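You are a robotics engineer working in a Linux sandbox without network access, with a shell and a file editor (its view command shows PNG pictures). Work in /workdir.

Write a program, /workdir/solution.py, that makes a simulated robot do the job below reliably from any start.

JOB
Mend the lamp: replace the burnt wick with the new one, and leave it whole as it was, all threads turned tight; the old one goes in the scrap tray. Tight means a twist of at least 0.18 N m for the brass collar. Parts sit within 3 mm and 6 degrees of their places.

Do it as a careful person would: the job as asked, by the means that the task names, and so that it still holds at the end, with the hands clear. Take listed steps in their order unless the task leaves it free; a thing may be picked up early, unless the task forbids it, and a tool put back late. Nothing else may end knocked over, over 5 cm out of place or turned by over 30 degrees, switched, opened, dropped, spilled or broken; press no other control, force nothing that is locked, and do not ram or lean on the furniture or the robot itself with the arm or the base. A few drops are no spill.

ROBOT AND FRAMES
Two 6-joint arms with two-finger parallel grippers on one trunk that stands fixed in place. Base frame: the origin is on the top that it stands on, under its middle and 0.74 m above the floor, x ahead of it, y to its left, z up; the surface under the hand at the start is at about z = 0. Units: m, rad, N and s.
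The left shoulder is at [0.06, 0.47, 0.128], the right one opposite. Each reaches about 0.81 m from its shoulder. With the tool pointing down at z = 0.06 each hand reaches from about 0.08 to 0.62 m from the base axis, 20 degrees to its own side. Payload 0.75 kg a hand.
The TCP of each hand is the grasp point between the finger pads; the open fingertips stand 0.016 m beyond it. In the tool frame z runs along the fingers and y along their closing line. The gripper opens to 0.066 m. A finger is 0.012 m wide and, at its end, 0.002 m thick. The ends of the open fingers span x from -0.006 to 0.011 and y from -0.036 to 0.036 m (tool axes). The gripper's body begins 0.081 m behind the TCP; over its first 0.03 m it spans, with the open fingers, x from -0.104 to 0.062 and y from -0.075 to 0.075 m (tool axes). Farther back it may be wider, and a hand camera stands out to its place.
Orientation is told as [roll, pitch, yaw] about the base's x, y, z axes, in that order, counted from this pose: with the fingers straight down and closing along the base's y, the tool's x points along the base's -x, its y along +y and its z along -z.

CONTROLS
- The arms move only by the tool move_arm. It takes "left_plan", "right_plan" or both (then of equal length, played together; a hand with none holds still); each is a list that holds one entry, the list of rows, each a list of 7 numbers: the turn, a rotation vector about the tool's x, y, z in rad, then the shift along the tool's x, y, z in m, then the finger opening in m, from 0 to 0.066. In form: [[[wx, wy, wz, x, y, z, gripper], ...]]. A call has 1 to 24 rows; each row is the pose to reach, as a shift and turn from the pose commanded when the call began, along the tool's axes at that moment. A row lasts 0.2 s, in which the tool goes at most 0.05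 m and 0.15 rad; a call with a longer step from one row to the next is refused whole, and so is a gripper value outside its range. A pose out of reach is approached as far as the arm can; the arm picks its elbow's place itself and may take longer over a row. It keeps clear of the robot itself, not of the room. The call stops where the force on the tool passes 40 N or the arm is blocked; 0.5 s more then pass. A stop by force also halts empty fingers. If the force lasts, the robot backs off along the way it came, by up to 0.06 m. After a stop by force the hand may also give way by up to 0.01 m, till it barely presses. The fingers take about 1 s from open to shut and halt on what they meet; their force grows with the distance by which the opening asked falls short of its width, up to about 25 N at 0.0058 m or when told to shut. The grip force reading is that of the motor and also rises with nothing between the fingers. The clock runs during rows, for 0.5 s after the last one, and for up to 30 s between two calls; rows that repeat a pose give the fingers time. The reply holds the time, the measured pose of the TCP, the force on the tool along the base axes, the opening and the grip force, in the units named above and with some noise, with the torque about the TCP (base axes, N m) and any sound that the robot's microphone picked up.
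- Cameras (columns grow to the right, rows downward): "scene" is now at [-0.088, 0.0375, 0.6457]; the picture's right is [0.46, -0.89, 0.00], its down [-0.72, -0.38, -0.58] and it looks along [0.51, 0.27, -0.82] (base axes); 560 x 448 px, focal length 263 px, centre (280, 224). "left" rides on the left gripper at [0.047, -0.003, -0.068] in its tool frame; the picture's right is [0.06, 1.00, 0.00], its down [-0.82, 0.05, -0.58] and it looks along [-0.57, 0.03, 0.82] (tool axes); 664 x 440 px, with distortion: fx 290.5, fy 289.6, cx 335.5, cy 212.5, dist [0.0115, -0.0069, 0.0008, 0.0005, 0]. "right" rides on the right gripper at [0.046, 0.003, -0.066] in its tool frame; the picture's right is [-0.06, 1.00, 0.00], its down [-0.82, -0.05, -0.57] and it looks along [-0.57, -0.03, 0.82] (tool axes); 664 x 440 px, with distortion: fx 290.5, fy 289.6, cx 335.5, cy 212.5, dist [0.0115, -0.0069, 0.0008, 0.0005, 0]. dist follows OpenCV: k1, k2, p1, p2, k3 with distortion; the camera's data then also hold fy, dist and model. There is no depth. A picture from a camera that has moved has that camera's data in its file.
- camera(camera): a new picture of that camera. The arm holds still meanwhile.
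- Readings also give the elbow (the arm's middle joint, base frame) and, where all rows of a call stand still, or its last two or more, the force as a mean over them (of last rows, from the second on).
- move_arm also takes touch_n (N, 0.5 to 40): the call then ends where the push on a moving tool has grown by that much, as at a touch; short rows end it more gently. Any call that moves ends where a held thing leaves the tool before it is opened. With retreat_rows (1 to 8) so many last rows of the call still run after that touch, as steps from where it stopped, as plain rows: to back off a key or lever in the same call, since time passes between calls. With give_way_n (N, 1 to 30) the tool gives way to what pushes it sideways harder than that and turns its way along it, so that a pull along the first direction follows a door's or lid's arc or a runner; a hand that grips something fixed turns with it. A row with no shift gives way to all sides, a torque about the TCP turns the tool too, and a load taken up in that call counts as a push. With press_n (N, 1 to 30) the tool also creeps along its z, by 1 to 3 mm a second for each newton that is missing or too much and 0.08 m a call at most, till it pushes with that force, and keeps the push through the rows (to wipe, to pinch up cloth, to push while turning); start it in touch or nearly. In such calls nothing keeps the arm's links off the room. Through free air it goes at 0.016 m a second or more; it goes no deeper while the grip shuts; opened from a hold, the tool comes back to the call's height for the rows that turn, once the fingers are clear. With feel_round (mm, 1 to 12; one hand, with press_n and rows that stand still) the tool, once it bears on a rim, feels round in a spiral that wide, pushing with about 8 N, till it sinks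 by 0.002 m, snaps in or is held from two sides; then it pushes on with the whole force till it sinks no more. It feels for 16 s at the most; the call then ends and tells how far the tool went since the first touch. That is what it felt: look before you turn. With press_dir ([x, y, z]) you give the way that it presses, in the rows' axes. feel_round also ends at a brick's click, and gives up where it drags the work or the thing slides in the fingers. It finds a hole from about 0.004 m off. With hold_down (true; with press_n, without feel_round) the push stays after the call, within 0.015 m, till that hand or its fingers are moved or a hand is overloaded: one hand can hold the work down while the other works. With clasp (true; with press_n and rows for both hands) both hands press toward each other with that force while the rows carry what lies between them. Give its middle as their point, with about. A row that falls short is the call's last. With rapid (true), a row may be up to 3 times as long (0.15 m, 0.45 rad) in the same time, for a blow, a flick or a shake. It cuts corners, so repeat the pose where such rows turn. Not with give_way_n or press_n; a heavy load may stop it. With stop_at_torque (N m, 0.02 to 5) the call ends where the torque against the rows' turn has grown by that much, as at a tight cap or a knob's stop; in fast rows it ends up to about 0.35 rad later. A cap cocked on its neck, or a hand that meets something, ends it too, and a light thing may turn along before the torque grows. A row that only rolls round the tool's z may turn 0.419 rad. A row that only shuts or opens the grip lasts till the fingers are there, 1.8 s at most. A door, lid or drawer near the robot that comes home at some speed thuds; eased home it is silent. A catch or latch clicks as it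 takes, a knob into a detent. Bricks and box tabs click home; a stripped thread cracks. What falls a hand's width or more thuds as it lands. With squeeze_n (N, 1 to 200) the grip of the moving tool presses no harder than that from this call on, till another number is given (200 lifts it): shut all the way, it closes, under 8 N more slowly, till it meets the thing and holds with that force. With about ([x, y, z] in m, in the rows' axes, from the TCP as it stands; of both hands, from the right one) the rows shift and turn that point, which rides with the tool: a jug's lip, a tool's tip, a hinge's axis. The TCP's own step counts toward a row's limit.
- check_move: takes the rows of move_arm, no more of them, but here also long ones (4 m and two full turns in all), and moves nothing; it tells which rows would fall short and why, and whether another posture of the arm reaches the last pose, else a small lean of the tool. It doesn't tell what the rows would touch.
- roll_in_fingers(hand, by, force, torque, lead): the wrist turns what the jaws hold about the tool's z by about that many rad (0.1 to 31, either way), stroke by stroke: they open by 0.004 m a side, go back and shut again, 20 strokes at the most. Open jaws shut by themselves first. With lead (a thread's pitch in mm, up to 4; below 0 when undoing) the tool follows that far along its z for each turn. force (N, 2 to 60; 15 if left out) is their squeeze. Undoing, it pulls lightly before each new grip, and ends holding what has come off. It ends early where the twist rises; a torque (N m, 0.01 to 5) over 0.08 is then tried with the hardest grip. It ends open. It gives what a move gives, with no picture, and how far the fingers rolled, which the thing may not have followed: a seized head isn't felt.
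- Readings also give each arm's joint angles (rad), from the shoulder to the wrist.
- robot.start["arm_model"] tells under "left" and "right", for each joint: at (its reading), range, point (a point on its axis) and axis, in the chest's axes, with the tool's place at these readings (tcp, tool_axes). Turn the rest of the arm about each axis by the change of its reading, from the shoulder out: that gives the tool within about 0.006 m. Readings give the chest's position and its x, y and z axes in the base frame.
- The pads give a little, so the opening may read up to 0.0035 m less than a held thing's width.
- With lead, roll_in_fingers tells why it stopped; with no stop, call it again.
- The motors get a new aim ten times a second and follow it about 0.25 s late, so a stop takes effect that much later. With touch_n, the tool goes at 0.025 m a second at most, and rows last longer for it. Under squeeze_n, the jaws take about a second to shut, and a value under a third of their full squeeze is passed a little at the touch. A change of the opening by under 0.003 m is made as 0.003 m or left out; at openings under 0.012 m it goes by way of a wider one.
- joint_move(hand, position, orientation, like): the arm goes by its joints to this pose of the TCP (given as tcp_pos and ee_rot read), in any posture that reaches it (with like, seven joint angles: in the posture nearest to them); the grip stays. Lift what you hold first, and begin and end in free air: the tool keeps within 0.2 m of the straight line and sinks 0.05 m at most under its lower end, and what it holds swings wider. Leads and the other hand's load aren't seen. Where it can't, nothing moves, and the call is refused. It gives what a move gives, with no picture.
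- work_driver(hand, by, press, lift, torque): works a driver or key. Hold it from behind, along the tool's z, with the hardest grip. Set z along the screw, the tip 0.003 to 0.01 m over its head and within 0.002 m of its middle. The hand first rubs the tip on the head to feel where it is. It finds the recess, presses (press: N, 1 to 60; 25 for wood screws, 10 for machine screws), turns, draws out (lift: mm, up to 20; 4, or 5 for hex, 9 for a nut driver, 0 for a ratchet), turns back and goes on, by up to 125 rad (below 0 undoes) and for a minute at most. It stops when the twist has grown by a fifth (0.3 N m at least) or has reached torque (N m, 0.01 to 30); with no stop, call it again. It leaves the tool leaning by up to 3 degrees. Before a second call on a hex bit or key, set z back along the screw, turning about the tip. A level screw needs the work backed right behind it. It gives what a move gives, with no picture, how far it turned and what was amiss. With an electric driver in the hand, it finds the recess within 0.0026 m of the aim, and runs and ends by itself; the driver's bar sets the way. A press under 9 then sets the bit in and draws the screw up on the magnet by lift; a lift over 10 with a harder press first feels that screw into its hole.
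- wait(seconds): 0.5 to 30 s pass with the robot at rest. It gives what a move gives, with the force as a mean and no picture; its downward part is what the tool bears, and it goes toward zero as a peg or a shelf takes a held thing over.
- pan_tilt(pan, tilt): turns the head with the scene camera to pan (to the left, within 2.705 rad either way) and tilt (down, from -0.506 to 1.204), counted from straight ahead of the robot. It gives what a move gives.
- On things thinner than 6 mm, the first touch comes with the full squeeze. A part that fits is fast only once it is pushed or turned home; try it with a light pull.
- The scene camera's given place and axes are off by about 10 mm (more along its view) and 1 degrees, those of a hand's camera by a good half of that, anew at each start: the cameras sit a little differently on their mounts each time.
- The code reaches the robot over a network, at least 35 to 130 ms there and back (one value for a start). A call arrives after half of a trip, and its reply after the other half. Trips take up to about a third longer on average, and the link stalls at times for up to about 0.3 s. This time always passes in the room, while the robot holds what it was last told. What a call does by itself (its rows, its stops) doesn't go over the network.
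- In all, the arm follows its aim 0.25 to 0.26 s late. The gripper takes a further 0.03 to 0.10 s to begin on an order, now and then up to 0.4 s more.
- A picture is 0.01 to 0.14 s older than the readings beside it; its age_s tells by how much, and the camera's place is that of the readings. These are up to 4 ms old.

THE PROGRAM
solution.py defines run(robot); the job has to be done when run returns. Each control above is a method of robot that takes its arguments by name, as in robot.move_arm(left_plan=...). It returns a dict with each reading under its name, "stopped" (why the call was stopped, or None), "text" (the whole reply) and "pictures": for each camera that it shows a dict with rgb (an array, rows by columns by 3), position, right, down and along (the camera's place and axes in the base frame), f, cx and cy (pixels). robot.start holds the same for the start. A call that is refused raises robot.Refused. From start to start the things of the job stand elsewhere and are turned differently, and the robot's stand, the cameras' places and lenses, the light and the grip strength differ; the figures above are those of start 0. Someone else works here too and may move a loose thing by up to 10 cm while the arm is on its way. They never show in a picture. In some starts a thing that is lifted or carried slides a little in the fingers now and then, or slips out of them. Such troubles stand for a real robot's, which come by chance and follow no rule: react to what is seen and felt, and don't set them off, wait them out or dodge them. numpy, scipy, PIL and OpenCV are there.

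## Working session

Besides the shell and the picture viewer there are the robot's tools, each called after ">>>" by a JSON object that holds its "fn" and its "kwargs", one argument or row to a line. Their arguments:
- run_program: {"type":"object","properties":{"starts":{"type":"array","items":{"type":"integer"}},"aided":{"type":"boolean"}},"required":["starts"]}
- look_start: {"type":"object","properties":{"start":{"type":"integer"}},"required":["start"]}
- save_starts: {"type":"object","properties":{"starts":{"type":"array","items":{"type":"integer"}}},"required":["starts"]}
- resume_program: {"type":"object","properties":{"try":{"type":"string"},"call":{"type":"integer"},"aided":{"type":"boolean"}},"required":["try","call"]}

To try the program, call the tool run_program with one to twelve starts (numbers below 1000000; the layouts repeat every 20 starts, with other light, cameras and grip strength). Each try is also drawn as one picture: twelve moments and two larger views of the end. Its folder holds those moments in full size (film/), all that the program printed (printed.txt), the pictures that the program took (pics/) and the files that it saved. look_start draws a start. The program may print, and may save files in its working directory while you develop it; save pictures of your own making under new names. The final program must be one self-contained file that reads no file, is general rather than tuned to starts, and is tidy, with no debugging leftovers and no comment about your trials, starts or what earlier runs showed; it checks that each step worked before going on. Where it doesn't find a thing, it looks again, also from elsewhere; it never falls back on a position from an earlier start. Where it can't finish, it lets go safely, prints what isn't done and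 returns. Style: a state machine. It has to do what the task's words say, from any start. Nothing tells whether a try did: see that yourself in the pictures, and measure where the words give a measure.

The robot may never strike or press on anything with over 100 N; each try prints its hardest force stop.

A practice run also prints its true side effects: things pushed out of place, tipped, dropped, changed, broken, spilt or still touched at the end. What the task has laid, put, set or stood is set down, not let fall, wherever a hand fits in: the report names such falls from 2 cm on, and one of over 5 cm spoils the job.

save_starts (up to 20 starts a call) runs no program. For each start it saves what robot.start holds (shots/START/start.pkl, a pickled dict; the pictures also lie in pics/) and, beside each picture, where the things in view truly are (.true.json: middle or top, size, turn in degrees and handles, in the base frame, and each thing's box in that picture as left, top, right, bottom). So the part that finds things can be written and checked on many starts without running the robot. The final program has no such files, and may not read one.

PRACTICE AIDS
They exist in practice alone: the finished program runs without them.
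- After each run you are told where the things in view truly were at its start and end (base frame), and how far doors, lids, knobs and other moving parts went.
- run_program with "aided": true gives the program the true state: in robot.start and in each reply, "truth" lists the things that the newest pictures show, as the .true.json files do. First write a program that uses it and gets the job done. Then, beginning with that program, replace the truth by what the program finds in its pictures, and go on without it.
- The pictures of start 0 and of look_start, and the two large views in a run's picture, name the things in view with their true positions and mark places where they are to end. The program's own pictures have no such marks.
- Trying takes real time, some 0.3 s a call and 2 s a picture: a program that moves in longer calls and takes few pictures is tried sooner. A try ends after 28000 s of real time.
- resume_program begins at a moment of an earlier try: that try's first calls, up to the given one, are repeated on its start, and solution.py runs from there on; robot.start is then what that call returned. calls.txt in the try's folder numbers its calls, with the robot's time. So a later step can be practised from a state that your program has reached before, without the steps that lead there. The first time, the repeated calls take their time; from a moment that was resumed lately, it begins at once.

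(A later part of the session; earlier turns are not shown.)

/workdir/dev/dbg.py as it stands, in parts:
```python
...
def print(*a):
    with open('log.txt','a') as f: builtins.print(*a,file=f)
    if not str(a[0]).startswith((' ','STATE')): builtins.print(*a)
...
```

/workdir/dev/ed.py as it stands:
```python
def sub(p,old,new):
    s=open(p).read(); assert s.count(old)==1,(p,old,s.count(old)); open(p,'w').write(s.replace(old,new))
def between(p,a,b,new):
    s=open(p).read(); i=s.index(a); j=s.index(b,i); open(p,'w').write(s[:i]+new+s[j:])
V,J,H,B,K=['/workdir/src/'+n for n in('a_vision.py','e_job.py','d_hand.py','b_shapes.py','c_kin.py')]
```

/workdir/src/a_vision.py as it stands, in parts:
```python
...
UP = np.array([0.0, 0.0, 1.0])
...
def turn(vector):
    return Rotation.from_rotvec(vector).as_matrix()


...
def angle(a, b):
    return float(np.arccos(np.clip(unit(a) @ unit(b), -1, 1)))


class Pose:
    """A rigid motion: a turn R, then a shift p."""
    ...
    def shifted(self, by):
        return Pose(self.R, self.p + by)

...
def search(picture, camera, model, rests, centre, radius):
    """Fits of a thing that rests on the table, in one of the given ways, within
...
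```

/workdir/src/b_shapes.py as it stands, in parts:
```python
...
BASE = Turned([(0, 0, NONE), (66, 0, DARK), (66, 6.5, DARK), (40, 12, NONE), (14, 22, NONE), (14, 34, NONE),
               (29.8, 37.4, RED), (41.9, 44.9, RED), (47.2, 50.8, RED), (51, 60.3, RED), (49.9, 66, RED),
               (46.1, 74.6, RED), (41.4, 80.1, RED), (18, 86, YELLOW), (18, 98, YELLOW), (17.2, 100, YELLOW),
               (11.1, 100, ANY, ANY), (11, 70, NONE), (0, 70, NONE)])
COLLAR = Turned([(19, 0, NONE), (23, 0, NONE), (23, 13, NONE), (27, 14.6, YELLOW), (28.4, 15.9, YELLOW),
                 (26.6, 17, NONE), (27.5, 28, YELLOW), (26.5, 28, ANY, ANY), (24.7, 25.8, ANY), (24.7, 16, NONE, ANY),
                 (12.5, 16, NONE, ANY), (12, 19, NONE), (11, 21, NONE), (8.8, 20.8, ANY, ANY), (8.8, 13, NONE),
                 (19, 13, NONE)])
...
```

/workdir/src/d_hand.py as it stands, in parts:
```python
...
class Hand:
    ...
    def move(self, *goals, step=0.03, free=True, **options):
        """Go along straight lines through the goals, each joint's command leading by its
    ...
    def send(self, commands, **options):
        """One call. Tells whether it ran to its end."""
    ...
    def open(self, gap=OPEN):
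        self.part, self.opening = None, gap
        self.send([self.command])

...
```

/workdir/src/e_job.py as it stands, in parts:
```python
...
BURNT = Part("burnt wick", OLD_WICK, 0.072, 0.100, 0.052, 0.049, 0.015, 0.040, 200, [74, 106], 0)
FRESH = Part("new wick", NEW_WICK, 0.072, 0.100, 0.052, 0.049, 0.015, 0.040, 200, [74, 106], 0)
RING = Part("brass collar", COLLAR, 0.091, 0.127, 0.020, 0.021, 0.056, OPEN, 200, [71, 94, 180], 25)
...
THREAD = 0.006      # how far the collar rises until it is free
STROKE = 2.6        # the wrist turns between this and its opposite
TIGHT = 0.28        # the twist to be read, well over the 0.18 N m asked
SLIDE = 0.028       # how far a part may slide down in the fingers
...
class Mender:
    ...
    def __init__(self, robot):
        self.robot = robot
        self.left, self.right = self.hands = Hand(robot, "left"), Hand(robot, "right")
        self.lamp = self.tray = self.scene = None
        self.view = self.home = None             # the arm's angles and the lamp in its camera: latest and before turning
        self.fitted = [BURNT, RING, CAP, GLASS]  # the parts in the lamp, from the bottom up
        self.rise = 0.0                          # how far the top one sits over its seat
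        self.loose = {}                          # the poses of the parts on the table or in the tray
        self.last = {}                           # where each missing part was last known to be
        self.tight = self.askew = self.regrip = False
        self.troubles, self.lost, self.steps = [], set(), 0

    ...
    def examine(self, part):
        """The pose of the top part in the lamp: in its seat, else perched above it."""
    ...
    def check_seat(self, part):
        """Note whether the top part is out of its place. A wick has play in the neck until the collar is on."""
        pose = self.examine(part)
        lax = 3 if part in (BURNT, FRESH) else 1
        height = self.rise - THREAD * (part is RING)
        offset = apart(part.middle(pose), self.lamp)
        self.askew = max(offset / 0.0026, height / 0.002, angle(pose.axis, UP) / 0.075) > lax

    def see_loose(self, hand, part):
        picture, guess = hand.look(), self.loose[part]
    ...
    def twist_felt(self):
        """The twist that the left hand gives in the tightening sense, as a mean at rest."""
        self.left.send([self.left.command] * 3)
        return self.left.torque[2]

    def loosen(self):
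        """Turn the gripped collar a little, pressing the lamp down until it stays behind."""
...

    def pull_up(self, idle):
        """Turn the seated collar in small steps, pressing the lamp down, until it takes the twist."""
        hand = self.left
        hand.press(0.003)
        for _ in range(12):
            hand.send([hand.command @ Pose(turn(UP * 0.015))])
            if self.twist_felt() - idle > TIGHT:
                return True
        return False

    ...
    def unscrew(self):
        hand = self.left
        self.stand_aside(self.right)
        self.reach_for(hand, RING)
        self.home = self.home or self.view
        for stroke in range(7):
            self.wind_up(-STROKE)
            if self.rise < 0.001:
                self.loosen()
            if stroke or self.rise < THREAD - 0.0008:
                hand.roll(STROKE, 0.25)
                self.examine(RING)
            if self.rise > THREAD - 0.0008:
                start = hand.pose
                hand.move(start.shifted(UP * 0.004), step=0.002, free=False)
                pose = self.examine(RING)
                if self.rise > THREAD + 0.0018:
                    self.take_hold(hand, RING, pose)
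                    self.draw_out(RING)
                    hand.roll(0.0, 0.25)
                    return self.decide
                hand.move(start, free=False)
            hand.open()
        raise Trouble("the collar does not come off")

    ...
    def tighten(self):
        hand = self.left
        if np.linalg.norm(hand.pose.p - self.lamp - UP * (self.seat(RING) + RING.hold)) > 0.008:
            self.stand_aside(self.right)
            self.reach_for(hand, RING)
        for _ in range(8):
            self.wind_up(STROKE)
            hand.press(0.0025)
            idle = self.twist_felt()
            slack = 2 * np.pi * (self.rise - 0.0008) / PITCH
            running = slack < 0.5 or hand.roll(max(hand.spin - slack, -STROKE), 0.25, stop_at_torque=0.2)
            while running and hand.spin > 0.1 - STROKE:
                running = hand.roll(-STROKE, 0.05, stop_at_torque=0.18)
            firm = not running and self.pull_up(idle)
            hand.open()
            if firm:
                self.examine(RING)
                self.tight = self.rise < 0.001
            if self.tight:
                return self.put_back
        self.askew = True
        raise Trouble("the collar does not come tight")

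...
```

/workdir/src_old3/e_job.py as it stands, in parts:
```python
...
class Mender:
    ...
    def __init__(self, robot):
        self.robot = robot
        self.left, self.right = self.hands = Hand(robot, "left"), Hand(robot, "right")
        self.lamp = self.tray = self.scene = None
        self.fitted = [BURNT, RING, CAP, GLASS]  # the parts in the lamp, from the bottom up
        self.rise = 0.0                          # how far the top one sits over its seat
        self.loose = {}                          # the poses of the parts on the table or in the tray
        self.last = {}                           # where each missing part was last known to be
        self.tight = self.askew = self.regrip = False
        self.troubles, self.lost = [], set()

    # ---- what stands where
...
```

```bash
cd /workdir/dev && cat > /tmp/e.py <<'EOF'
from ed import *
sub(J,"TIGHT = 0.28        #","TIGHT = 0.3         #")
sub(J,'''    def pull_up(self, idle):''','''    def pull_up(self):''')
sub(J,'''        for _ in range(12):
            hand.send([hand.command @ Pose(turn(UP * 0.015))])
            if self.twist_felt() - idle > TIGHT:''','''        for _ in range(20):
            hand.send([hand.command @ Pose(turn(UP * 0.015))])
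            if self.twist_felt() > TIGHT:''')
sub(J,"            idle = self.twist_felt()\n","")
sub(J,"self.pull_up(idle)","self.pull_up()")
sub(J,"self.tight = self.rise < 0.001","self.tight = self.rise < SEATED")
sub(J,"            if self.rise < 0.001:\n                self.loosen()","            if self.rise < SEATED:\n                self.loosen()")
sub(J,"STROKE = 2.6 ","SEATED = 0.0022     # under this rise it may be at the thread's foot\nSTROKE = 2.6 ")
sub(J,'''                start = hand.pose
                hand.move(start.shifted(UP * 0.004), step=0.002, free=False)
                pose = self.examine(RING)
                if self.rise > THREAD + 0.0018:''','''                start, rise = hand.pose, self.rise
                hand.move(start.shifted(UP * 0.004), step=0.002, free=False)
                pose = self.examine(RING)
                if self.rise > max(rise, THREAD) + 0.0015:''')
sub(J,"        lax = 3 if part in (BURNT, FRESH) else 1\n","        lax = (3 if part in (BURNT, FRESH) else 1) + 0.25 * self.refits\n")
sub(J,"angle(pose.axis, UP) / 0.075) > lax\n","angle(pose.axis, UP) / 0.075) > lax\n        self.refits += self.askew\n")
sub(J,"self.troubles, self.lost, self.steps = [], set(), 0","self.troubles, self.lost = [], set()\n        self.steps = self.refits = 0")
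EOF
PYTHONPATH=. python3 /tmp/e.py && cat > t47.py <<'EOF'
import re,glob,sys
# test lifts and loosen readings
for d in sorted(sum([glob.glob(f'/workdir/runs/{p}_start*/log.txt') for p in sys.argv[1:]],[])):
    out=[]; state=None; basez=0; last=None; lifted=False
    for l in open(d):
        if l.startswith('STATE'): state=l.split()[1]
        if state!='unscrew': continue
        m=re.search(r'\] (BASE|COLLAR) m=.* at=\[(.*?)\]',l)
        if m:
            z=float(m[2].split()[2])
            if m[1]=='BASE': basez=z
            else:
                r=z-basez-91
                if lifted: out.append(f'lift {last:.1f}->{r:.1f}'); lifted=False
                last=r
        if re.search(r' l unscrew n=',l) and not (out and out[-1].startswith('lift') and out[-1][-1]!='!' and False): lifted=True
        m=re.search(r'loosen.twist_felt .* tz=(\S+)',l)
        if m: out.append('tz'+m[1])
        m=re.search(r'unscrew.roll .*BASE\(.*?\) z0 y(\S+)',l)
        if m: out.append('y'+m[1])
    print(d[14:25],' '.join(out))
EOF
python3 t47.py 027 029 030
```

```text
027_start10 tz-0.05 y-89 y-89 lift 5.8->5.6 lift 5.6->5.1 lift 6.8->10.6
027_start13 tz-0.10 lift 5.6->5.7 lift 5.7->4.9 lift 6.8->10.1
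027_start17 tz-0.03 y-90 lift 5.4->5.5 lift 5.5->4.9 y-89 lift 6.7->9.2
027_start19 tz-0.01 y-88 y-88 lift 6.4->9.9 y150 lift 8.4->11.9
027_start20 tz-0.02 y-90 y-89 lift 6.1->9.0
027_start21 
027_start22 tz-0.08 lift 5.5->5.5 lift 5.5->5.2 y-89 lift 6.5->10.4
027_start23 tz-0.03 y-90 y-89 lift 5.9->9.5
027_start5/ tz-0.07 y-89 y-88 y-88 lift 6.2->10.4
027_start7/ tz-0.01 lift 5.2->5.2 lift 5.2->5.0 lift 6.2->10.3
029_start24 tz-0.03 y-90 y-90 lift 6.5->6.4 lift 6.4->5.5 lift 7.9->11.7
029_start25 tz-0.06 y-90 y-90 y-89 lift 5.9->6.1 lift 6.1->5.2 y-90 lift 7.2->12.2
029_start26 tz-0.02 y-89 y-89 y-89 y-89 lift 6.6->9.6
029_start27 tz-0.10 y-90 y-90 lift 6.2->10.2
030_start24 tz-0.07 y-90 y-90 lift 6.8->6.5 lift 6.5->5.4 y-91 lift 7.6->12.2
030_start28 tz-0.03 y-88 y-87 y-88 lift 5.9->8.3
030_start29 tz-0.07 y-90 y-90 lift 5.8->6.1 lift 6.1->5.2 lift 7.2->10.0
030_start30 tz-0.07 y-90 y-90 lift 5.7->5.8 lift 5.8->5.2 lift 6.8->10.2
030_start31 tz-0.05 y-90 lift 6.3->10.3
030_start32 tz0.00 y-90 lift 6.2->8.9
030_start33 tz-0.09 y-88 lift 5.4->5.5 lift 5.5->5.0 lift 6.7->9.4
030_start34 tz-0.02 y-90 lift 5.3->5.1 lift 5.1->4.9 lift 6.4->9.7
030_start35 tz-0.03 y-90 lift 6.0->8.3
030_start36 tz-0.06 y-90 y-89 lift 6.4->9.8
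030_start37 tz-0.08 y-89 y-89 lift 6.0->6.1 lift 6.1->5.3 y-89 lift 7.0->10.4 tz-0.10 y-136 lift 6.3->6.2 lift 6.2->5.2 lift 7.3->9.4
030_start38 tz-0.04 y-89 y-89 lift 6.3->8.7
```

```bash
cd /workdir && ls && ls src dev && wc -l src/* && cat dev/build.py
```

```text
dev
good_028.py
pics
runs
shots
solution.py
src
src_old1
src_old2
src_old3
start0
dev:
base.py
build.py
bundle.py
common.py
dbg.py
dbg0.py
drop.py
e1.py
e2.py
e3.py
e4.py
e5.py
e6.py
e7.py
e8.py
ed.py
eh.py
eng.py
ld.py
log.sh
mont.py
names.py
p1.py
p2.py
p3.py
pp.sh
setshapes.py
shapes.py
sum.sh
t1.py
t10.py
t11.py
t12.py
t13.py
t14.py
t15.py
t16.py
t17.py
t18.py
t2.py
t20.py
t21.py
t22.py
t23.py
t24.py
t25.py
t26.py
t27.py
t28.py
t29.py
t3.py
t30.py
t31.py
t32.py
t33.py
t34.py
t35.py
t36.py
t37.py
t38.py
t39.py
t4.py
t40.py
t41.py
t42.py
t43.py
t44.py
t45.py
t46.py
t47.py
t5.py
t6.py
t7.py
t8.py
t9.py
vt.py

src:
a_vision.py
b_shapes.py
c_kin.py
d_hand.py
e_job.py
  455 src/a_vision.py
   54 src/b_shapes.py
   56 src/c_kin.py
  231 src/d_hand.py
  885 src/e_job.py
 1681 total
import sys,glob,re
parts=sorted(glob.glob('/workdir/src/[a-z]_*.py'))
if len(sys.argv)>1 and sys.argv[1].startswith('upto='):
    parts=[p for p in parts if p.split('/')[-1][0]<=sys.argv[1][5]]; sys.argv.pop(1)
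out=''
for p in parts+sys.argv[1:]:
    s=open(p).read(); s=re.sub(r'^from [a-z]_\w+ import \*\n','',s,flags=re.M)
    if len(sys.argv)==1: s=re.sub(r'^.*# DEV\n','',s,flags=re.M)
    out+=('\n\n' if out else '')+s.strip('\n')+'\n'
open('/workdir/solution.py','w').write(out)
```

```bash
cd /workdir && cat src/e_job.py | head -520
```

```text
from d_hand import *


# --------------------------------------------------------------------- job

class Part:
    """A part of the lamp. Its foot is at seat when it is fitted, and begins to go in at entry.
    Where it is width wide, it is held from above at hold over its foot, or from the side at
    flank. Fallen, it lies at one of the tilts; let go within slack of upright, it stands."""

    def __init__(self, name, shape, seat, entry, hold, flank, width, opening, squeeze, tilts, slack):
        self.name, self.shape, self.seat, self.entry = name, shape, seat, entry
        self.hold, self.flank, self.width, self.opening, self.squeeze = hold, flank, width, opening, squeeze
        self.tilts, self.slack = np.radians(tilts), np.radians(slack)
        self.model, self.fallen = Stack((shape, 0)), Stack((shape.all_round(), 0))
        self.across = 0.0 if shape is COLLAR else 0.0025  # where along the tool's x its axis lies

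    def fills(self, gap):
        return -0.007 < gap - self.width < 0.004

    def bottom(self, pose):
        return pose(self.shape.hull)[:, 2].min()

    def middle(self, pose):
        return pose(UP * self.shape.height / 2)

    def rests(self):
        """The poses in which it can rest on the table, with its middle over the origin."""
        count = int(12 + 200 * self.shape.height)
        poses = [Pose(turn(UP * yaw) @ turn([0, tilt, 0])) for tilt in (0, *self.tilts)
                 for yaw in np.linspace(0, 2 * np.pi, count if 0 < tilt < 3 else 1, endpoint=False)]
        return [pose.shifted(-self.middle(pose) * FLAT - UP * self.bottom(pose)) for pose in poses]


BURNT = Part("burnt wick", OLD_WICK, 0.072, 0.100, 0.052, 0.049, 0.015, 0.040, 200, [74, 106], 0)
FRESH = Part("new wick", NEW_WICK, 0.072, 0.100, 0.052, 0.049, 0.015, 0.040, 200, [74, 106], 0)
RING = Part("brass collar", COLLAR, 0.091, 0.127, 0.020, 0.021, 0.056, OPEN, 200, [71, 94, 180], 25)
CAP = Part("flame cone", CONE, 0.107, 0.130, 0.032, 0.014, 0.035, 0.050, 200, [90, 122, 180], 20)
GLASS = Part("glass chimney", CHIMNEY, 0.107, 0.122, 0.110, 0.112, 0.037, OPEN, 18, [97], 0)
WHOLE = [FRESH, RING, CAP, GLASS]

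PITCH = 0.002
THREAD = 0.006      # how far the collar rises until it is free
SEATED = 0.0022     # under this rise it may be at the thread's foot
STROKE = 2.6        # the wrist turns between this and its opposite
TIGHT = 0.3         # the twist to be read, well over the 0.18 N m asked
SLIDE = 0.028       # how far a part may slide down in the fingers
SLANT = 0.3         # a part held more aslant than this has to be stood up and taken anew
LEAN = 0.6          # how far the hand can lean next to the table
EDGE = 0.385        # beyond this the table is left to the leaflet
TRAY_FLOOR = 0.004
SPINS = np.linspace(-2.4, 2.4, 13)
TABLE = np.array([0.25, 0.05, 0.0])
RESTS = {"left": np.array([0.24, 0.46, 0.28]), "right": np.array([0.28, -0.44, 0.28])}
FLAT = np.array([1.0, 1.0, 0.0])


def gripper_points(gap):
    """Points that fill the gripper, its camera and the wrist, in the tool's axes."""
    boxes = [np.mgrid[-0.104:0.07:13j, -0.075:0.075:11j, -0.11:-0.08:2j],
             np.mgrid[0.03:0.068:3j, -0.025:0.025:3j, -0.08:-0.055:2j],
             np.mgrid[-0.05:0.05:4j, -0.05:0.05:4j, -0.23:-0.14:3j]]
    blades = [np.linspace(a, b, 4) for block in finger_blocks(gap) for a, b in zip(block, block[3:])]
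    return np.vstack([box.reshape(3, -1).T for box in boxes] + blades)


def outline(hand):
    """Points that fill the gripper and what it holds, in the tool's axes."""
    points = gripper_points(max(hand.gap, hand.opening))
    return np.r_[points, hand.held(hand.part.shape.hull)] if hand.part else points


def standing(pose, height):
    """An upright pose that shares with the given one its point at that height."""
    return Pose(p=pose(UP * height) - UP * height)


def erect(pose):
    return pose.axis[2] > 0.95


def apart(a, b):
    return np.linalg.norm((a - b)[:2])


def best_fit(fits):
    return max(fits, key=lambda fit: fit.merit)


class Mender:
    """The job as a state machine: each state is a method that gives the next one."""

    def __init__(self, robot):
        self.robot = robot
        self.left, self.right = self.hands = Hand(robot, "left"), Hand(robot, "right")
        self.lamp = self.tray = self.scene = None
        self.view = self.home = None             # the arm's angles and the lamp in its camera: latest and before turning
        self.fitted = [BURNT, RING, CAP, GLASS]  # the parts in the lamp, from the bottom up
        self.rise = 0.0                          # how far the top one sits over its seat
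        self.loose = {}                          # the poses of the parts on the table or in the tray
        self.last = {}                           # where each missing part was last known to be
        self.tight = self.askew = self.regrip = False
        self.troubles, self.lost = [], set()
        self.steps = self.refits = 0

    # ---- what stands where

    def seat(self, part):
        return part.seat + self.rise * (part in self.fitted[-1:])

    def top(self):
        return max([BASE.height] + [self.seat(part) + part.shape.height for part in self.fitted])

    def missing(self):
        known = [*self.fitted, *self.loose, self.left.part, self.right.part]
        return [part for part in [BURNT] + WHOLE if part not in known]

    def scrapped(self):
        return BURNT in self.loose and apart(BURNT.middle(self.loose[BURNT]), self.tray) < 0.035

    def wanted(self):
        """The part that is to be taken from the table next."""
        for part, pose in self.loose.items():
            if not (self.scrapped() if part is BURNT else erect(pose)):
                return part
        return None if BURNT in self.fitted or self.fitted == WHOLE else WHOLE[len(self.fitted)]

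    def obstacles(self, but=None):
        """Upright cylinders: place, radius and height."""
        things = [(np.zeros(3), 0.06, 0.05), (self.tray, 0.09, 0.025)]
        things += [(self.lamp, 0.066, 0.015), (self.lamp, 0.051, 0.1)]
        things += [(self.lamp, part.shape.radius, self.seat(part) + part.shape.height) for part in self.fitted]
        for part, pose in self.loose.items():
            if part is not but:
                top = pose(part.shape.hull)[:, 2].max()
                things += [(pose(UP * z), part.shape.radius, top) for z in np.linspace(0, part.shape.height, 4)]
        return [thing for thing in things if thing[0] is not None]

    def clearance(self, points, but=None, edge=EDGE):
        """How near the points come to the things, the robot or the leaflet's side of the table."""
        least = min((edge + 0.5 * points[:, 2] - points[:, 0]).min(), np.hypot(*points.T[:2]).min() - 0.03)
        bases = [(hand.chain.shoulder, 0.07, 0.3) for hand in self.hands]
        for place, radius, top in self.obstacles(but) + bases:
            least = min(least, np.maximum(np.hypot(*(points - place).T[:2]) - radius, points[:, 2] - top).min())
        return least

    def floor(self, pose, points, margin):
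        """The least height of the TCP at which the points pass over all within margin of them."""
        points = pose(points) - UP * pose.p[2]
        height = max([0.034] + [part.shape.height for part in self.missing()]) - points[:, 2].min()
        for place, radius, top in self.obstacles():
            near = np.hypot(*(points - place).T[:2]) < radius + margin
            height = max(height, top - points[near, 2].min(initial=1))
        return height + 0.015

    def route(self, hand, goal):
        """Poses from over the hand to over the goal, above all that stands between. The wrist leans only low down."""
        here, points = hand.pose, outline(hand)
        first, last = hand.spin_of(here), hand.spin_of(goal)
        ends = [turn_of(hand.upright(pose.p, spin).R.T @ pose.R) for pose, spin in ((here, first), (goal, last))]
        count = int(max(apart(here.p, goal.p) / 0.028, (abs(last - first) + 0.3) / 0.11)) + 2
        shares, leans = np.linspace(0, 1, count), np.linspace(*ends, count)
        if max(np.linalg.norm(ends, axis=1)) > 0.15 and (abs(last - first) > 0.3 or count > 5):
            shares = np.r_[np.zeros(4), shares, np.ones(4)]
            leans = np.r_[np.linspace(ends[0], 0, 4), np.zeros((count, 3)), np.linspace(0, ends[1], 4)]
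        way = [hand.upright(here.p + share * (goal.p - here.p), first + share * (last - first)) @ Pose(turn(lean))
               for share, lean in zip(shares, leans)]
        cruise = max(self.floor(pose, points, 0.04) for pose in way) + SLIDE * bool(hand.part)
        wishes = [min(max(cruise * (np.linalg.norm(lean) < 0.15), pose.p[2]), hand.ceiling(pose.p))
                  for pose, lean in zip(way, leans)]
        return [pose.shifted(UP * (max(self.floor(pose, points, 0.025), wish) - pose.p[2]))
                for pose, wish in zip(way, wishes)]

    def grasp_pose(self, hand, part, pose, spin, lean=0.0):
        """Where the tool takes a part: from above if that stands, else across its axis."""
        if erect(pose):
            return hand.upright(pose(UP * part.hold), spin) @ Pose(p=[-part.across, 0, 0])
        tool = hand.upright(pose(UP * part.flank), spin)
        if pose.axis[2] > -0.95:
            square = np.cross(UP, pose.axis)
            tool = tool.turned(swing(tool.R[:, 1], square * np.sign(square @ tool.R[:, 1])), tool.p)
        tool = tool @ Pose(turn([0, lean, 0])) @ Pose(p=[-0.002, 0, -0.007])
        short = part.bottom(pose) + 0.003 - tool(finger_blocks(OPEN)[0])[:, 2].min()
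        return tool @ Pose(p=-UP * max(short, 0) / np.cos(lean))

    def best_grasp(self, hand, part, pose):
        """The spin and lean that leave most room round a part on the table. A fallen part
        is best taken from the side of its top, so that it can be stood up."""
        choices, points = [], gripper_points(part.opening)
        edge = max(EDGE, pose(part.shape.hull)[:, 0].max())
        for spin, lean in product(np.linspace(-2.8, 2.8, 15), [0] if erect(pose) else np.linspace(-0.4, LEAN, 6)):
            tool = self.grasp_pose(hand, part, pose, spin, lean)
            room = self.clearance(tool(points), part, edge)
            merit = min(room, 0.025) + 2 * min(room - 0.01, 0) - 0.004 * abs(spin)
            if not erect(pose):
                x, _, z = pose.axis @ tool.R
                merit -= 0.1 * abs(lean if part is BURNT else np.arctan2(abs(x), -z) - LEAN) + 0.02 * (x > 0)
            if tool(points)[:, 2].min() > part.bottom(pose) + 0.002:
                choices.append((merit, hand.spin_of(tool), lean))
        for _, spin, lean in sorted(choices, reverse=True):
            if erect(pose) or hand.reaches(pose(UP * part.flank), spin, lean, 0.06):
                return spin, lean
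        raise Trouble(f"the {part.name} lies out of reach")

    def placing(self, hand, place, spin=0.0, tilt=0.0):
        """The tool's pose that rests the held part at a place, at that tilt from upright."""
        R = hand.upright(place, spin).R
        R = swing(R @ hand.held.axis, UP) @ R @ turn([0, -tilt * np.sign(hand.held.axis[0]), 0])
        rest = Pose(R) @ hand.held
        return Pose(R, place - hand.part.middle(rest) * FLAT - UP * hand.part.bottom(rest))

    def best_placing(self, hand, places):
        """Place, spin and tilt at which to set the held part down: upright if the hand
        can lean that far, else lying where it can be taken better."""
        part, slant, points = hand.part, hand.slant, gripper_points(hand.part.opening)
        side = np.sign(hand.held.axis[0])
        tilts = [slant] if part is BURNT else [0, part.slack / 2, part.slack, *part.tilts[:2]]
        for tilt in dict.fromkeys([0] if slant < SLANT else tilts):
            choices = []
            for (rank, place), spin in product(enumerate(places[:1] if slant < SLANT else places), SPINS):
                tool = self.placing(hand, place, spin, tilt)
                visits = [(tool, (slant - tilt) * side, 0.0)]
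                if tilt > 1 and part is not BURNT:
                    retake = self.grasp_pose(hand, part, tool @ hand.held, spin + np.pi * (side > 0), LEAN)
                    visits.append((retake, LEAN, 0.06))
                room = min(self.clearance(pose(points), part) for pose, _, _ in visits)
                if slant < SLANT or part is BURNT or room > 0.012 and tool(points)[:, 2].min() > 0.004:
                    cost = 0.004 * abs(spin) + 0.0001 * rank + 0.2 * max(hand.radius(place) - 0.42, 0)
                    choices.append((min(room, 0.025) - cost, rank, spin, visits))
            for _, rank, spin, visits in sorted(choices, key=lambda choice: -choice[0]):
                if slant < SLANT or all(hand.reaches(pose.p, hand.spin_of(pose), *rest) for pose, *rest in visits):
                    return places[rank], spin, tilt
        raise Trouble(f"there is no way to set the {part.name} down")

    def within_reach(self, hand, place):
        """Whether a hand works well there, with its forearm clear of the head's mast."""
        arm, mast = (place - hand.chain.shoulder)[:2], -hand.chain.shoulder[:2]
        share = np.clip(mast @ arm / (arm @ arm), 0, 1)
        return 0.17 < np.linalg.norm(arm) < 0.54 and np.linalg.norm(mast - share * arm) > 0.12

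    def vantage(self, hand, place, height=0.27):
        """A pose from which the hand's camera looks down on a place."""
        away = unit((place - hand.chain.shoulder) * FLAT)
        at = hand.chain.shoulder * FLAT + away * np.clip(hand.radius(place) - 0.015, 0.17, 0.51)
        at[0] = min(at[0], 0.325 + 0.35 * height)
        floor = self.floor(hand.upright(at), outline(hand), 0.025)
        return hand.upright(at + UP * max(min(height, hand.ceiling(at)), floor))

    def on_table(self, place):
        """Whether a place is short of the leaflet, or showed bare table to the head."""
        _, table, shown = plan_view(self.scene, self.scene.pose, self.lamp - [0.1, 0, 0], 0.2, 0.0)
        colour = plan_view(self.scene, self.scene.pose, place, 0.03, 0.0)[1] - np.median(table[shown], 0)
        bare = (np.abs(colour[..., 0] + 8) < 13) & (np.linalg.norm(colour[..., 1:], axis=2) < 7)
        return -0.14 < place[0] < 0.4 or 0 < place[0] < 0.52 and bare.mean() > 0.5

    def free_places(self, part, hands):
        """Bare places near the lamp with room for the part and for the hands round it, the best
        first. A leaning hand takes more room, so for that they are spread farther."""
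        places, colour, shown = plan_view(self.scene, self.scene.pose, TABLE + [0, 0.1, 0], 0.5, 0.0)
        tint = np.linalg.norm(colour[..., 1:] - np.median(colour[shown], 0)[1:], axis=2)
        taken = places[shown & (cv2.blur(tint, (3, 3)) > 14)]
        taken = taken[np.linalg.norm(taken - self.lamp, axis=1) > 0.12]
        grid = np.arange(0.12, 0.33, 0.02), self.lamp[1] + np.arange(-0.14, 0.26, 0.02)
        if any(hand.part and hand.slant > SLANT for hand in hands):
            grid = np.arange(0.0, 0.37, 0.03), np.arange(-0.09, 0.62, 0.03)
        choices, points = [], gripper_points(part.opening)
        for x, y in product(*grid):
            spot = Pose(p=[x, y, 0])
            if not all(self.within_reach(hand, spot.p) for hand in hands):
                continue
            room = [self.clearance(self.grasp_pose(hand, part, spot, 0)(points), part) for hand in hands]
            room.append(self.clearance(spot(part.shape.hull), part) - 0.015)
            room.append(np.linalg.norm(taken - spot.p, axis=1).min(initial=1) - part.shape.radius)
            if part is GLASS:
                room += [apart(pose.p, spot.p) - 0.12 - 0.05 * (other is FRESH) for other, pose in self.loose.items()]
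            cost = 0.05 * apart(spot.p, self.lamp) + 0.3 * max(0.27 - self.left.radius(spot.p), 0)
            choices.append((min(*room, 0.03) - cost + 0.02 * y * (len(hands) == 1), min(room), spot.p))
        choices.sort(key=lambda choice: -choice[0])
        if not choices:
            raise Trouble(f"there is no room for the {part.name}")
        return [place for _, room, place in choices if room >= min(choices[0][1], 0.005)]

    # ---- looking

    def overviews(self):
        """Pictures from the head: as it stands, then turned to either side."""
        for aim in (None, (0.0, 1.0), (0.9, 0.9), (-0.6, 1.0), (0.45, 0.95)):
            if aim:
                self.robot.pan_tilt(pan=aim[0], tilt=aim[1])
            yield Picture(self.robot.camera(camera="scene")["pictures"]["scene"])

    def cover_known(self, picture, camera):
        """Leave the lamp and the known parts out of a picture."""
        picture.cover(camera.inv(BASE.hull + self.lamp))
        for part in self.fitted:
            picture.cover(camera.inv(part.shape.hull + self.lamp + UP * part.seat))
        for part, pose in self.loose.items():
            picture.cover(camera.inv(pose(part.shape.hull)))

    def leads(self, part):
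        """Places at which to look for a missing part: where it was, where the head seems to see it, then all over."""
        last = self.last.pop(part, None)
        if last is not None:
            yield last
        for hand in self.hands:
            self.stand_aside(hand)
        specks = []
        for _, picture in zip(range(3), self.overviews()):
            self.cover_known(picture, picture.pose)
            for place in find_specks(picture, picture.pose, TABLE, 0.6):
                if self.on_table(place) and all(apart(place, other) > 0.05 for other in specks):
                    specks.append(place)
        yield from sorted(specks, key=lambda place: apart(place, self.lamp if last is None else last))[:10]
        for hand in self.hands:
            side = np.sign(hand.chain.shoulder[1])
            for radius, bearing in ((0.33, 0.4), (0.33, -0.4), (0.33, -1.1), (0.2, -1.7), (0.2, -0.8), (0.2, 0.2),
                                    (0.46, -0.7), (0.46, -1.15), (0.33, -1.7)):
                yield hand.chain.shoulder * FLAT + radius * np.array([np.cos(bearing), side * np.sin(bearing), 0])

    def recognise(self, part, place, height, radius):
        """Look down on a place for a part that may rest in any way. Gives its likeliest poses and their merits."""
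        hand = self.hand_for(place)
        self.travel(hand, self.vantage(hand, place, height))
        picture = hand.look()
        self.cover_known(picture, hand.camera)
        fits = [fit for fit in search(picture, hand.camera, part.fallen, part.rests(), place * FLAT, radius)
                if picture.shows(picture.pixels(fit.pose(part.shape.hull))).mean() > 0.55
                and self.on_table(part.middle(hand.camera @ fit.pose))]
        fits = sorted(fits, key=lambda fit: -fit.evidence)[:4]
        fits = [locate(picture, part.fallen, fit.pose, 0.005, [0.05, 0.03, 0.03]) for fit in fits]
        fits.sort(key=lambda fit: -fit.evidence)
        return [(hand.camera @ fit.pose, fit.merit) for fit in fits if fit.merit > 0.38]

    def confirm(self, part, pose):
        """Look more closely at what seems to be a part. Gives its pose and merit if two views agree."""
        for height in (0.12, 0.19):
            before = pose
            for pose, merit in self.recognise(part, part.middle(before), height, 0.035)[:1]:
                if apart(part.middle(pose), part.middle(before)) < 0.018 and angle(pose.axis, before.axis) < 0.3:
                    return pose, merit
            if pose is before:
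                break
        return None, 0.0

    def spot(self, hand, picture, model, guess):
        """Find an upright thing on the table: where it was, else round about."""
        doubt = 1 if hand.sightings else 2.5
        fit = locate(picture, model, hand.camera.inv @ guess, doubt * np.array([0.012, 0.012, 0.005]), doubt * 0.025)
        if fit.merit < 0.55:
            others = search(picture, hand.camera, model, [Pose()], guess.p, 0.13)[:2]
            fit = best_fit([fit] + [locate(picture, model, near.pose, doubt * 0.005, doubt * 0.025) for near in others])
        found = hand.camera @ fit.pose
        if fit.merit < 0.45 or abs(found.p[2]) > 0.012 * doubt or angle(found.axis, UP) > 0.08 * doubt:
            return None
        if np.linalg.norm(found.p - guess.p) > 0.008:
            hand.era += 1
        return fit.pose

    def lamp_in(self, view):
        """The lamp's place in a view, by what is now known of the arm."""
        hand, (angles, seen) = self.left, view
        return standing(hand.chain.forward(angles + hand.offsets)[0] @ hand.mount.inv @ seen, 0.08).p

    def see_lamp(self, picture):
        hand = self.left
        screens = [(part.shape, self.seat(part)) for part in self.fitted]
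        seen = self.spot(hand, picture, Stack((BASE, 0), screens=screens), Pose(p=self.lamp))
        if seen is None:
            raise Trouble("the lamp is not where it was", "lamp")
        hand.calibrate("lamp", seen, 0.006)
        self.view = hand.angles, seen
        self.lamp = self.lamp_in(self.view)

    def examine(self, part):
        """The pose of the top part in the lamp: in its seat, else perched above it."""
        hand, seat = self.left, self.seat(part)
        picture = hand.look()
        self.see_lamp(picture)
        screens = [(BASE, -seat)] + [(other.shape, other.seat - seat) for other in self.fitted[:-1]]
        model, guess = Stack((part.shape, 0), screens=screens), hand.camera.inv @ Pose(p=self.lamp + UP * seat)
        fit = locate(picture, model, guess, 0.003, 0.03)
        if fit.merit < 0.5:
            perched = best_fit(locate(picture, model, guess @ Pose(p=UP * z), 0.005, 0.1) for z in (0, 0.012, 0.024))
            fit = perched if perched.merit > max(fit.merit + 0.05, 0.5) else fit
        if fit.merit < 0.39:
            raise Trouble(f"the {part.name} is not seen in the lamp", part, self.lamp)
        pose = hand.camera @ fit.pose
        self.rise = pose.p[2] - self.lamp[2] - part.seat
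        return pose

    def check_seat(self, part):
        """Note whether the top part is out of its place. A wick has play in the neck until the collar is on."""
        pose = self.examine(part)
        lax = (3 if part in (BURNT, FRESH) else 1) + 0.25 * self.refits
        height = self.rise - THREAD * (part is RING)
        offset = apart(part.middle(pose), self.lamp)
        self.askew = max(offset / 0.0026, height / 0.002, angle(pose.axis, UP) / 0.075) > lax
        self.refits += self.askew

    def see_loose(self, hand, part):
        picture, guess = hand.look(), self.loose[part]
        if guess.axis[2] < 1:
            fit = locate(picture, part.fallen, hand.camera.inv @ guess, 0.008, [0.08, 0.04, 0.04])
            if fit.merit < 0.4:
                raise Trouble(f"the {part.name} does not lie where it did", part, part.middle(guess))
            self.loose[part] = hand.camera @ fit.pose
            return self.loose[part]
        seen = self.spot(hand, picture, part.model, guess)
        if seen is None:
            raise Trouble(f"the {part.name} does not stand where it did", part, guess.p)
        ground = TRAY_FLOOR * (apart(guess.p, self.tray) < 0.06)
        hand.calibrate(part.name, seen @ Pose(p=-UP * ground), 0.015)
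        self.loose[part] = standing(hand.camera @ seen, part.hold)
        return self.loose[part]

    def see_load(self, hand):
        """Measure how the part sits in the fingers. Gives the picture with the part left out."""
        picture, part = hand.look(), hand.part
        model, pivot = (part.model, UP * part.hold) if hand.slant < SLANT else (part.fallen, UP * part.flank)
        kept = refine(picture, model, hand.grip, hand.grip, pivot, 0.0006, 0.006, (2, 1.5, 1, 1))
        drops = np.outer([0] if kept.support > 0.6 else [0, 0.011, 0.022, 0.033], hand.camera.R.T @ -UP)
        slid = best_fit(locate(picture, model, hand.grip.shifted(drop), [0.003, 0.0008, 0.004], [0.01, 0.07, 0.01])
                        for drop in drops)
        if slid.support > max(kept.support + 0.08, 0.45):
            hand.grip = hand.load = slid.pose
        elif kept.support > 0.35:
            hand.load = kept.pose
        else:
            self.regrip = True
        picture.cover(hand.load(part.shape.hull))
        picture.slot = None
        return picture

    # ---- handling

    def travel(self, hand, goal):
        """Go up, across and down to a pose. A load is looked at before it goes across."""
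        whole = twist(hand.pose, goal)
        if np.linalg.norm(whole[:2]) > 0.015 or np.linalg.norm(whole[3:]) > 0.5:
            way = self.route(hand, goal)
            for _ in range(3):
                if way[0].p[2] > hand.pose.p[2] + 0.003:
                    hand.move(way[0], step=0.02)
                if hand.part:
                    self.see_load(hand)
                    way = self.route(hand, goal)
                if way[0].p[2] < hand.pose.p[2] + 0.008:
                    break
            hand.move(*way[1:], step=0.04)
        if np.linalg.norm(twist(hand.pose, goal)) > 0.004:
            hand.move(goal, step=0.02)

    def stand_aside(self, hand):
        if np.linalg.norm(hand.pose.p - RESTS[hand.side]) > 0.08:
            self.travel(hand, hand.upright(RESTS[hand.side]))

    def hand_for(self, place):
        """The hand that works at a place. The other one makes way."""
        nearer = self.left.radius(place) < self.right.radius(place)
        hand, other = self.hands if nearer or self.within_reach(self.left, place) else self.hands[::-1]
        self.stand_aside(other)
        return hand

    def reach_for(self, hand, part):
        """Bring the open fingers round a part, looking again at each step."""
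        def sight():
            return self.see_loose(hand, part) if part in self.loose else standing(self.examine(part), part.hold)

        def goal(back=0.0):
            return self.grasp_pose(hand, part, pose, *approach) @ Pose(p=-UP * back)

        def aimed():
            return np.linalg.norm(hand.pose.inv(goal().p)[:2]) < 0.004

        pose = self.loose[part] if part in self.loose else Pose(p=self.lamp + UP * self.seat(part))
        over = part.shape.height - part.hold + 0.03 + 0.02 * (part is RING and part in self.fitted)
        over = over if erect(pose) else 0.06
        for back in (over + 0.02 * (part is not GLASS), over, over, over, over):
            approach = self.best_grasp(hand, part, pose) if part in self.loose else (0.0, 0.0)
            hand.opening = OPEN
            self.travel(hand, goal(back))
            pose = sight()
            if aimed():
                hand.opening = part.opening
                hand.settle(goal(over - 0.008), 0.002)
                pose = sight()
                if aimed():
                    break
        else:
            raise Trouble(f"the hand does not come to rest over the {part.name}")
        hand.move(goal(over - 0.012), goal(), step=0.008)
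        for _ in range(3):
            pose = sight()
            miss = hand.pose.inv(goal().p)
            if np.linalg.norm(miss[:2]) < 0.0015 and abs(miss[2]) < 0.002:
                break
            if np.linalg.norm(miss) > 0.008:
                raise Trouble(f"the {part.name} is not between the fingers")
            hand.settle(goal())
        return pose

    def take_hold(self, hand, part, pose):
        """Note a part as held. The fingers have centred it and squared it with their faces."""
        seen, point = hand.pose.inv @ pose, UP * (part.hold if erect(pose) else part.flank)
        R = turn([0, np.arctan2(seen.axis[0], seen.axis[2]), 0])
        hand.grip = hand.load = hand.mount @ Pose(R, seen(point) * [1, 0, 1] - R @ point)
        hand.part, self.regrip = part, False

    def grasp(self, hand, part):
        pose = self.reach_for(hand, part)
        hand.shut(part)
        self.take_hold(hand, part, pose)

    def lower(self, hand, goal, beyond):
        """Go down toward the goal and that far beyond, in short steps, until the load
        bears. Gives how far above the goal that was."""
        height = hand.pose.p[2] - goal.p[2]
        while height > -beyond:
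            height -= 0.0015 if height < 0.004 or hand.bearing > 2 else 0.003
            hand.move(goal.shifted(UP * height), step=0.005, free=False)
```

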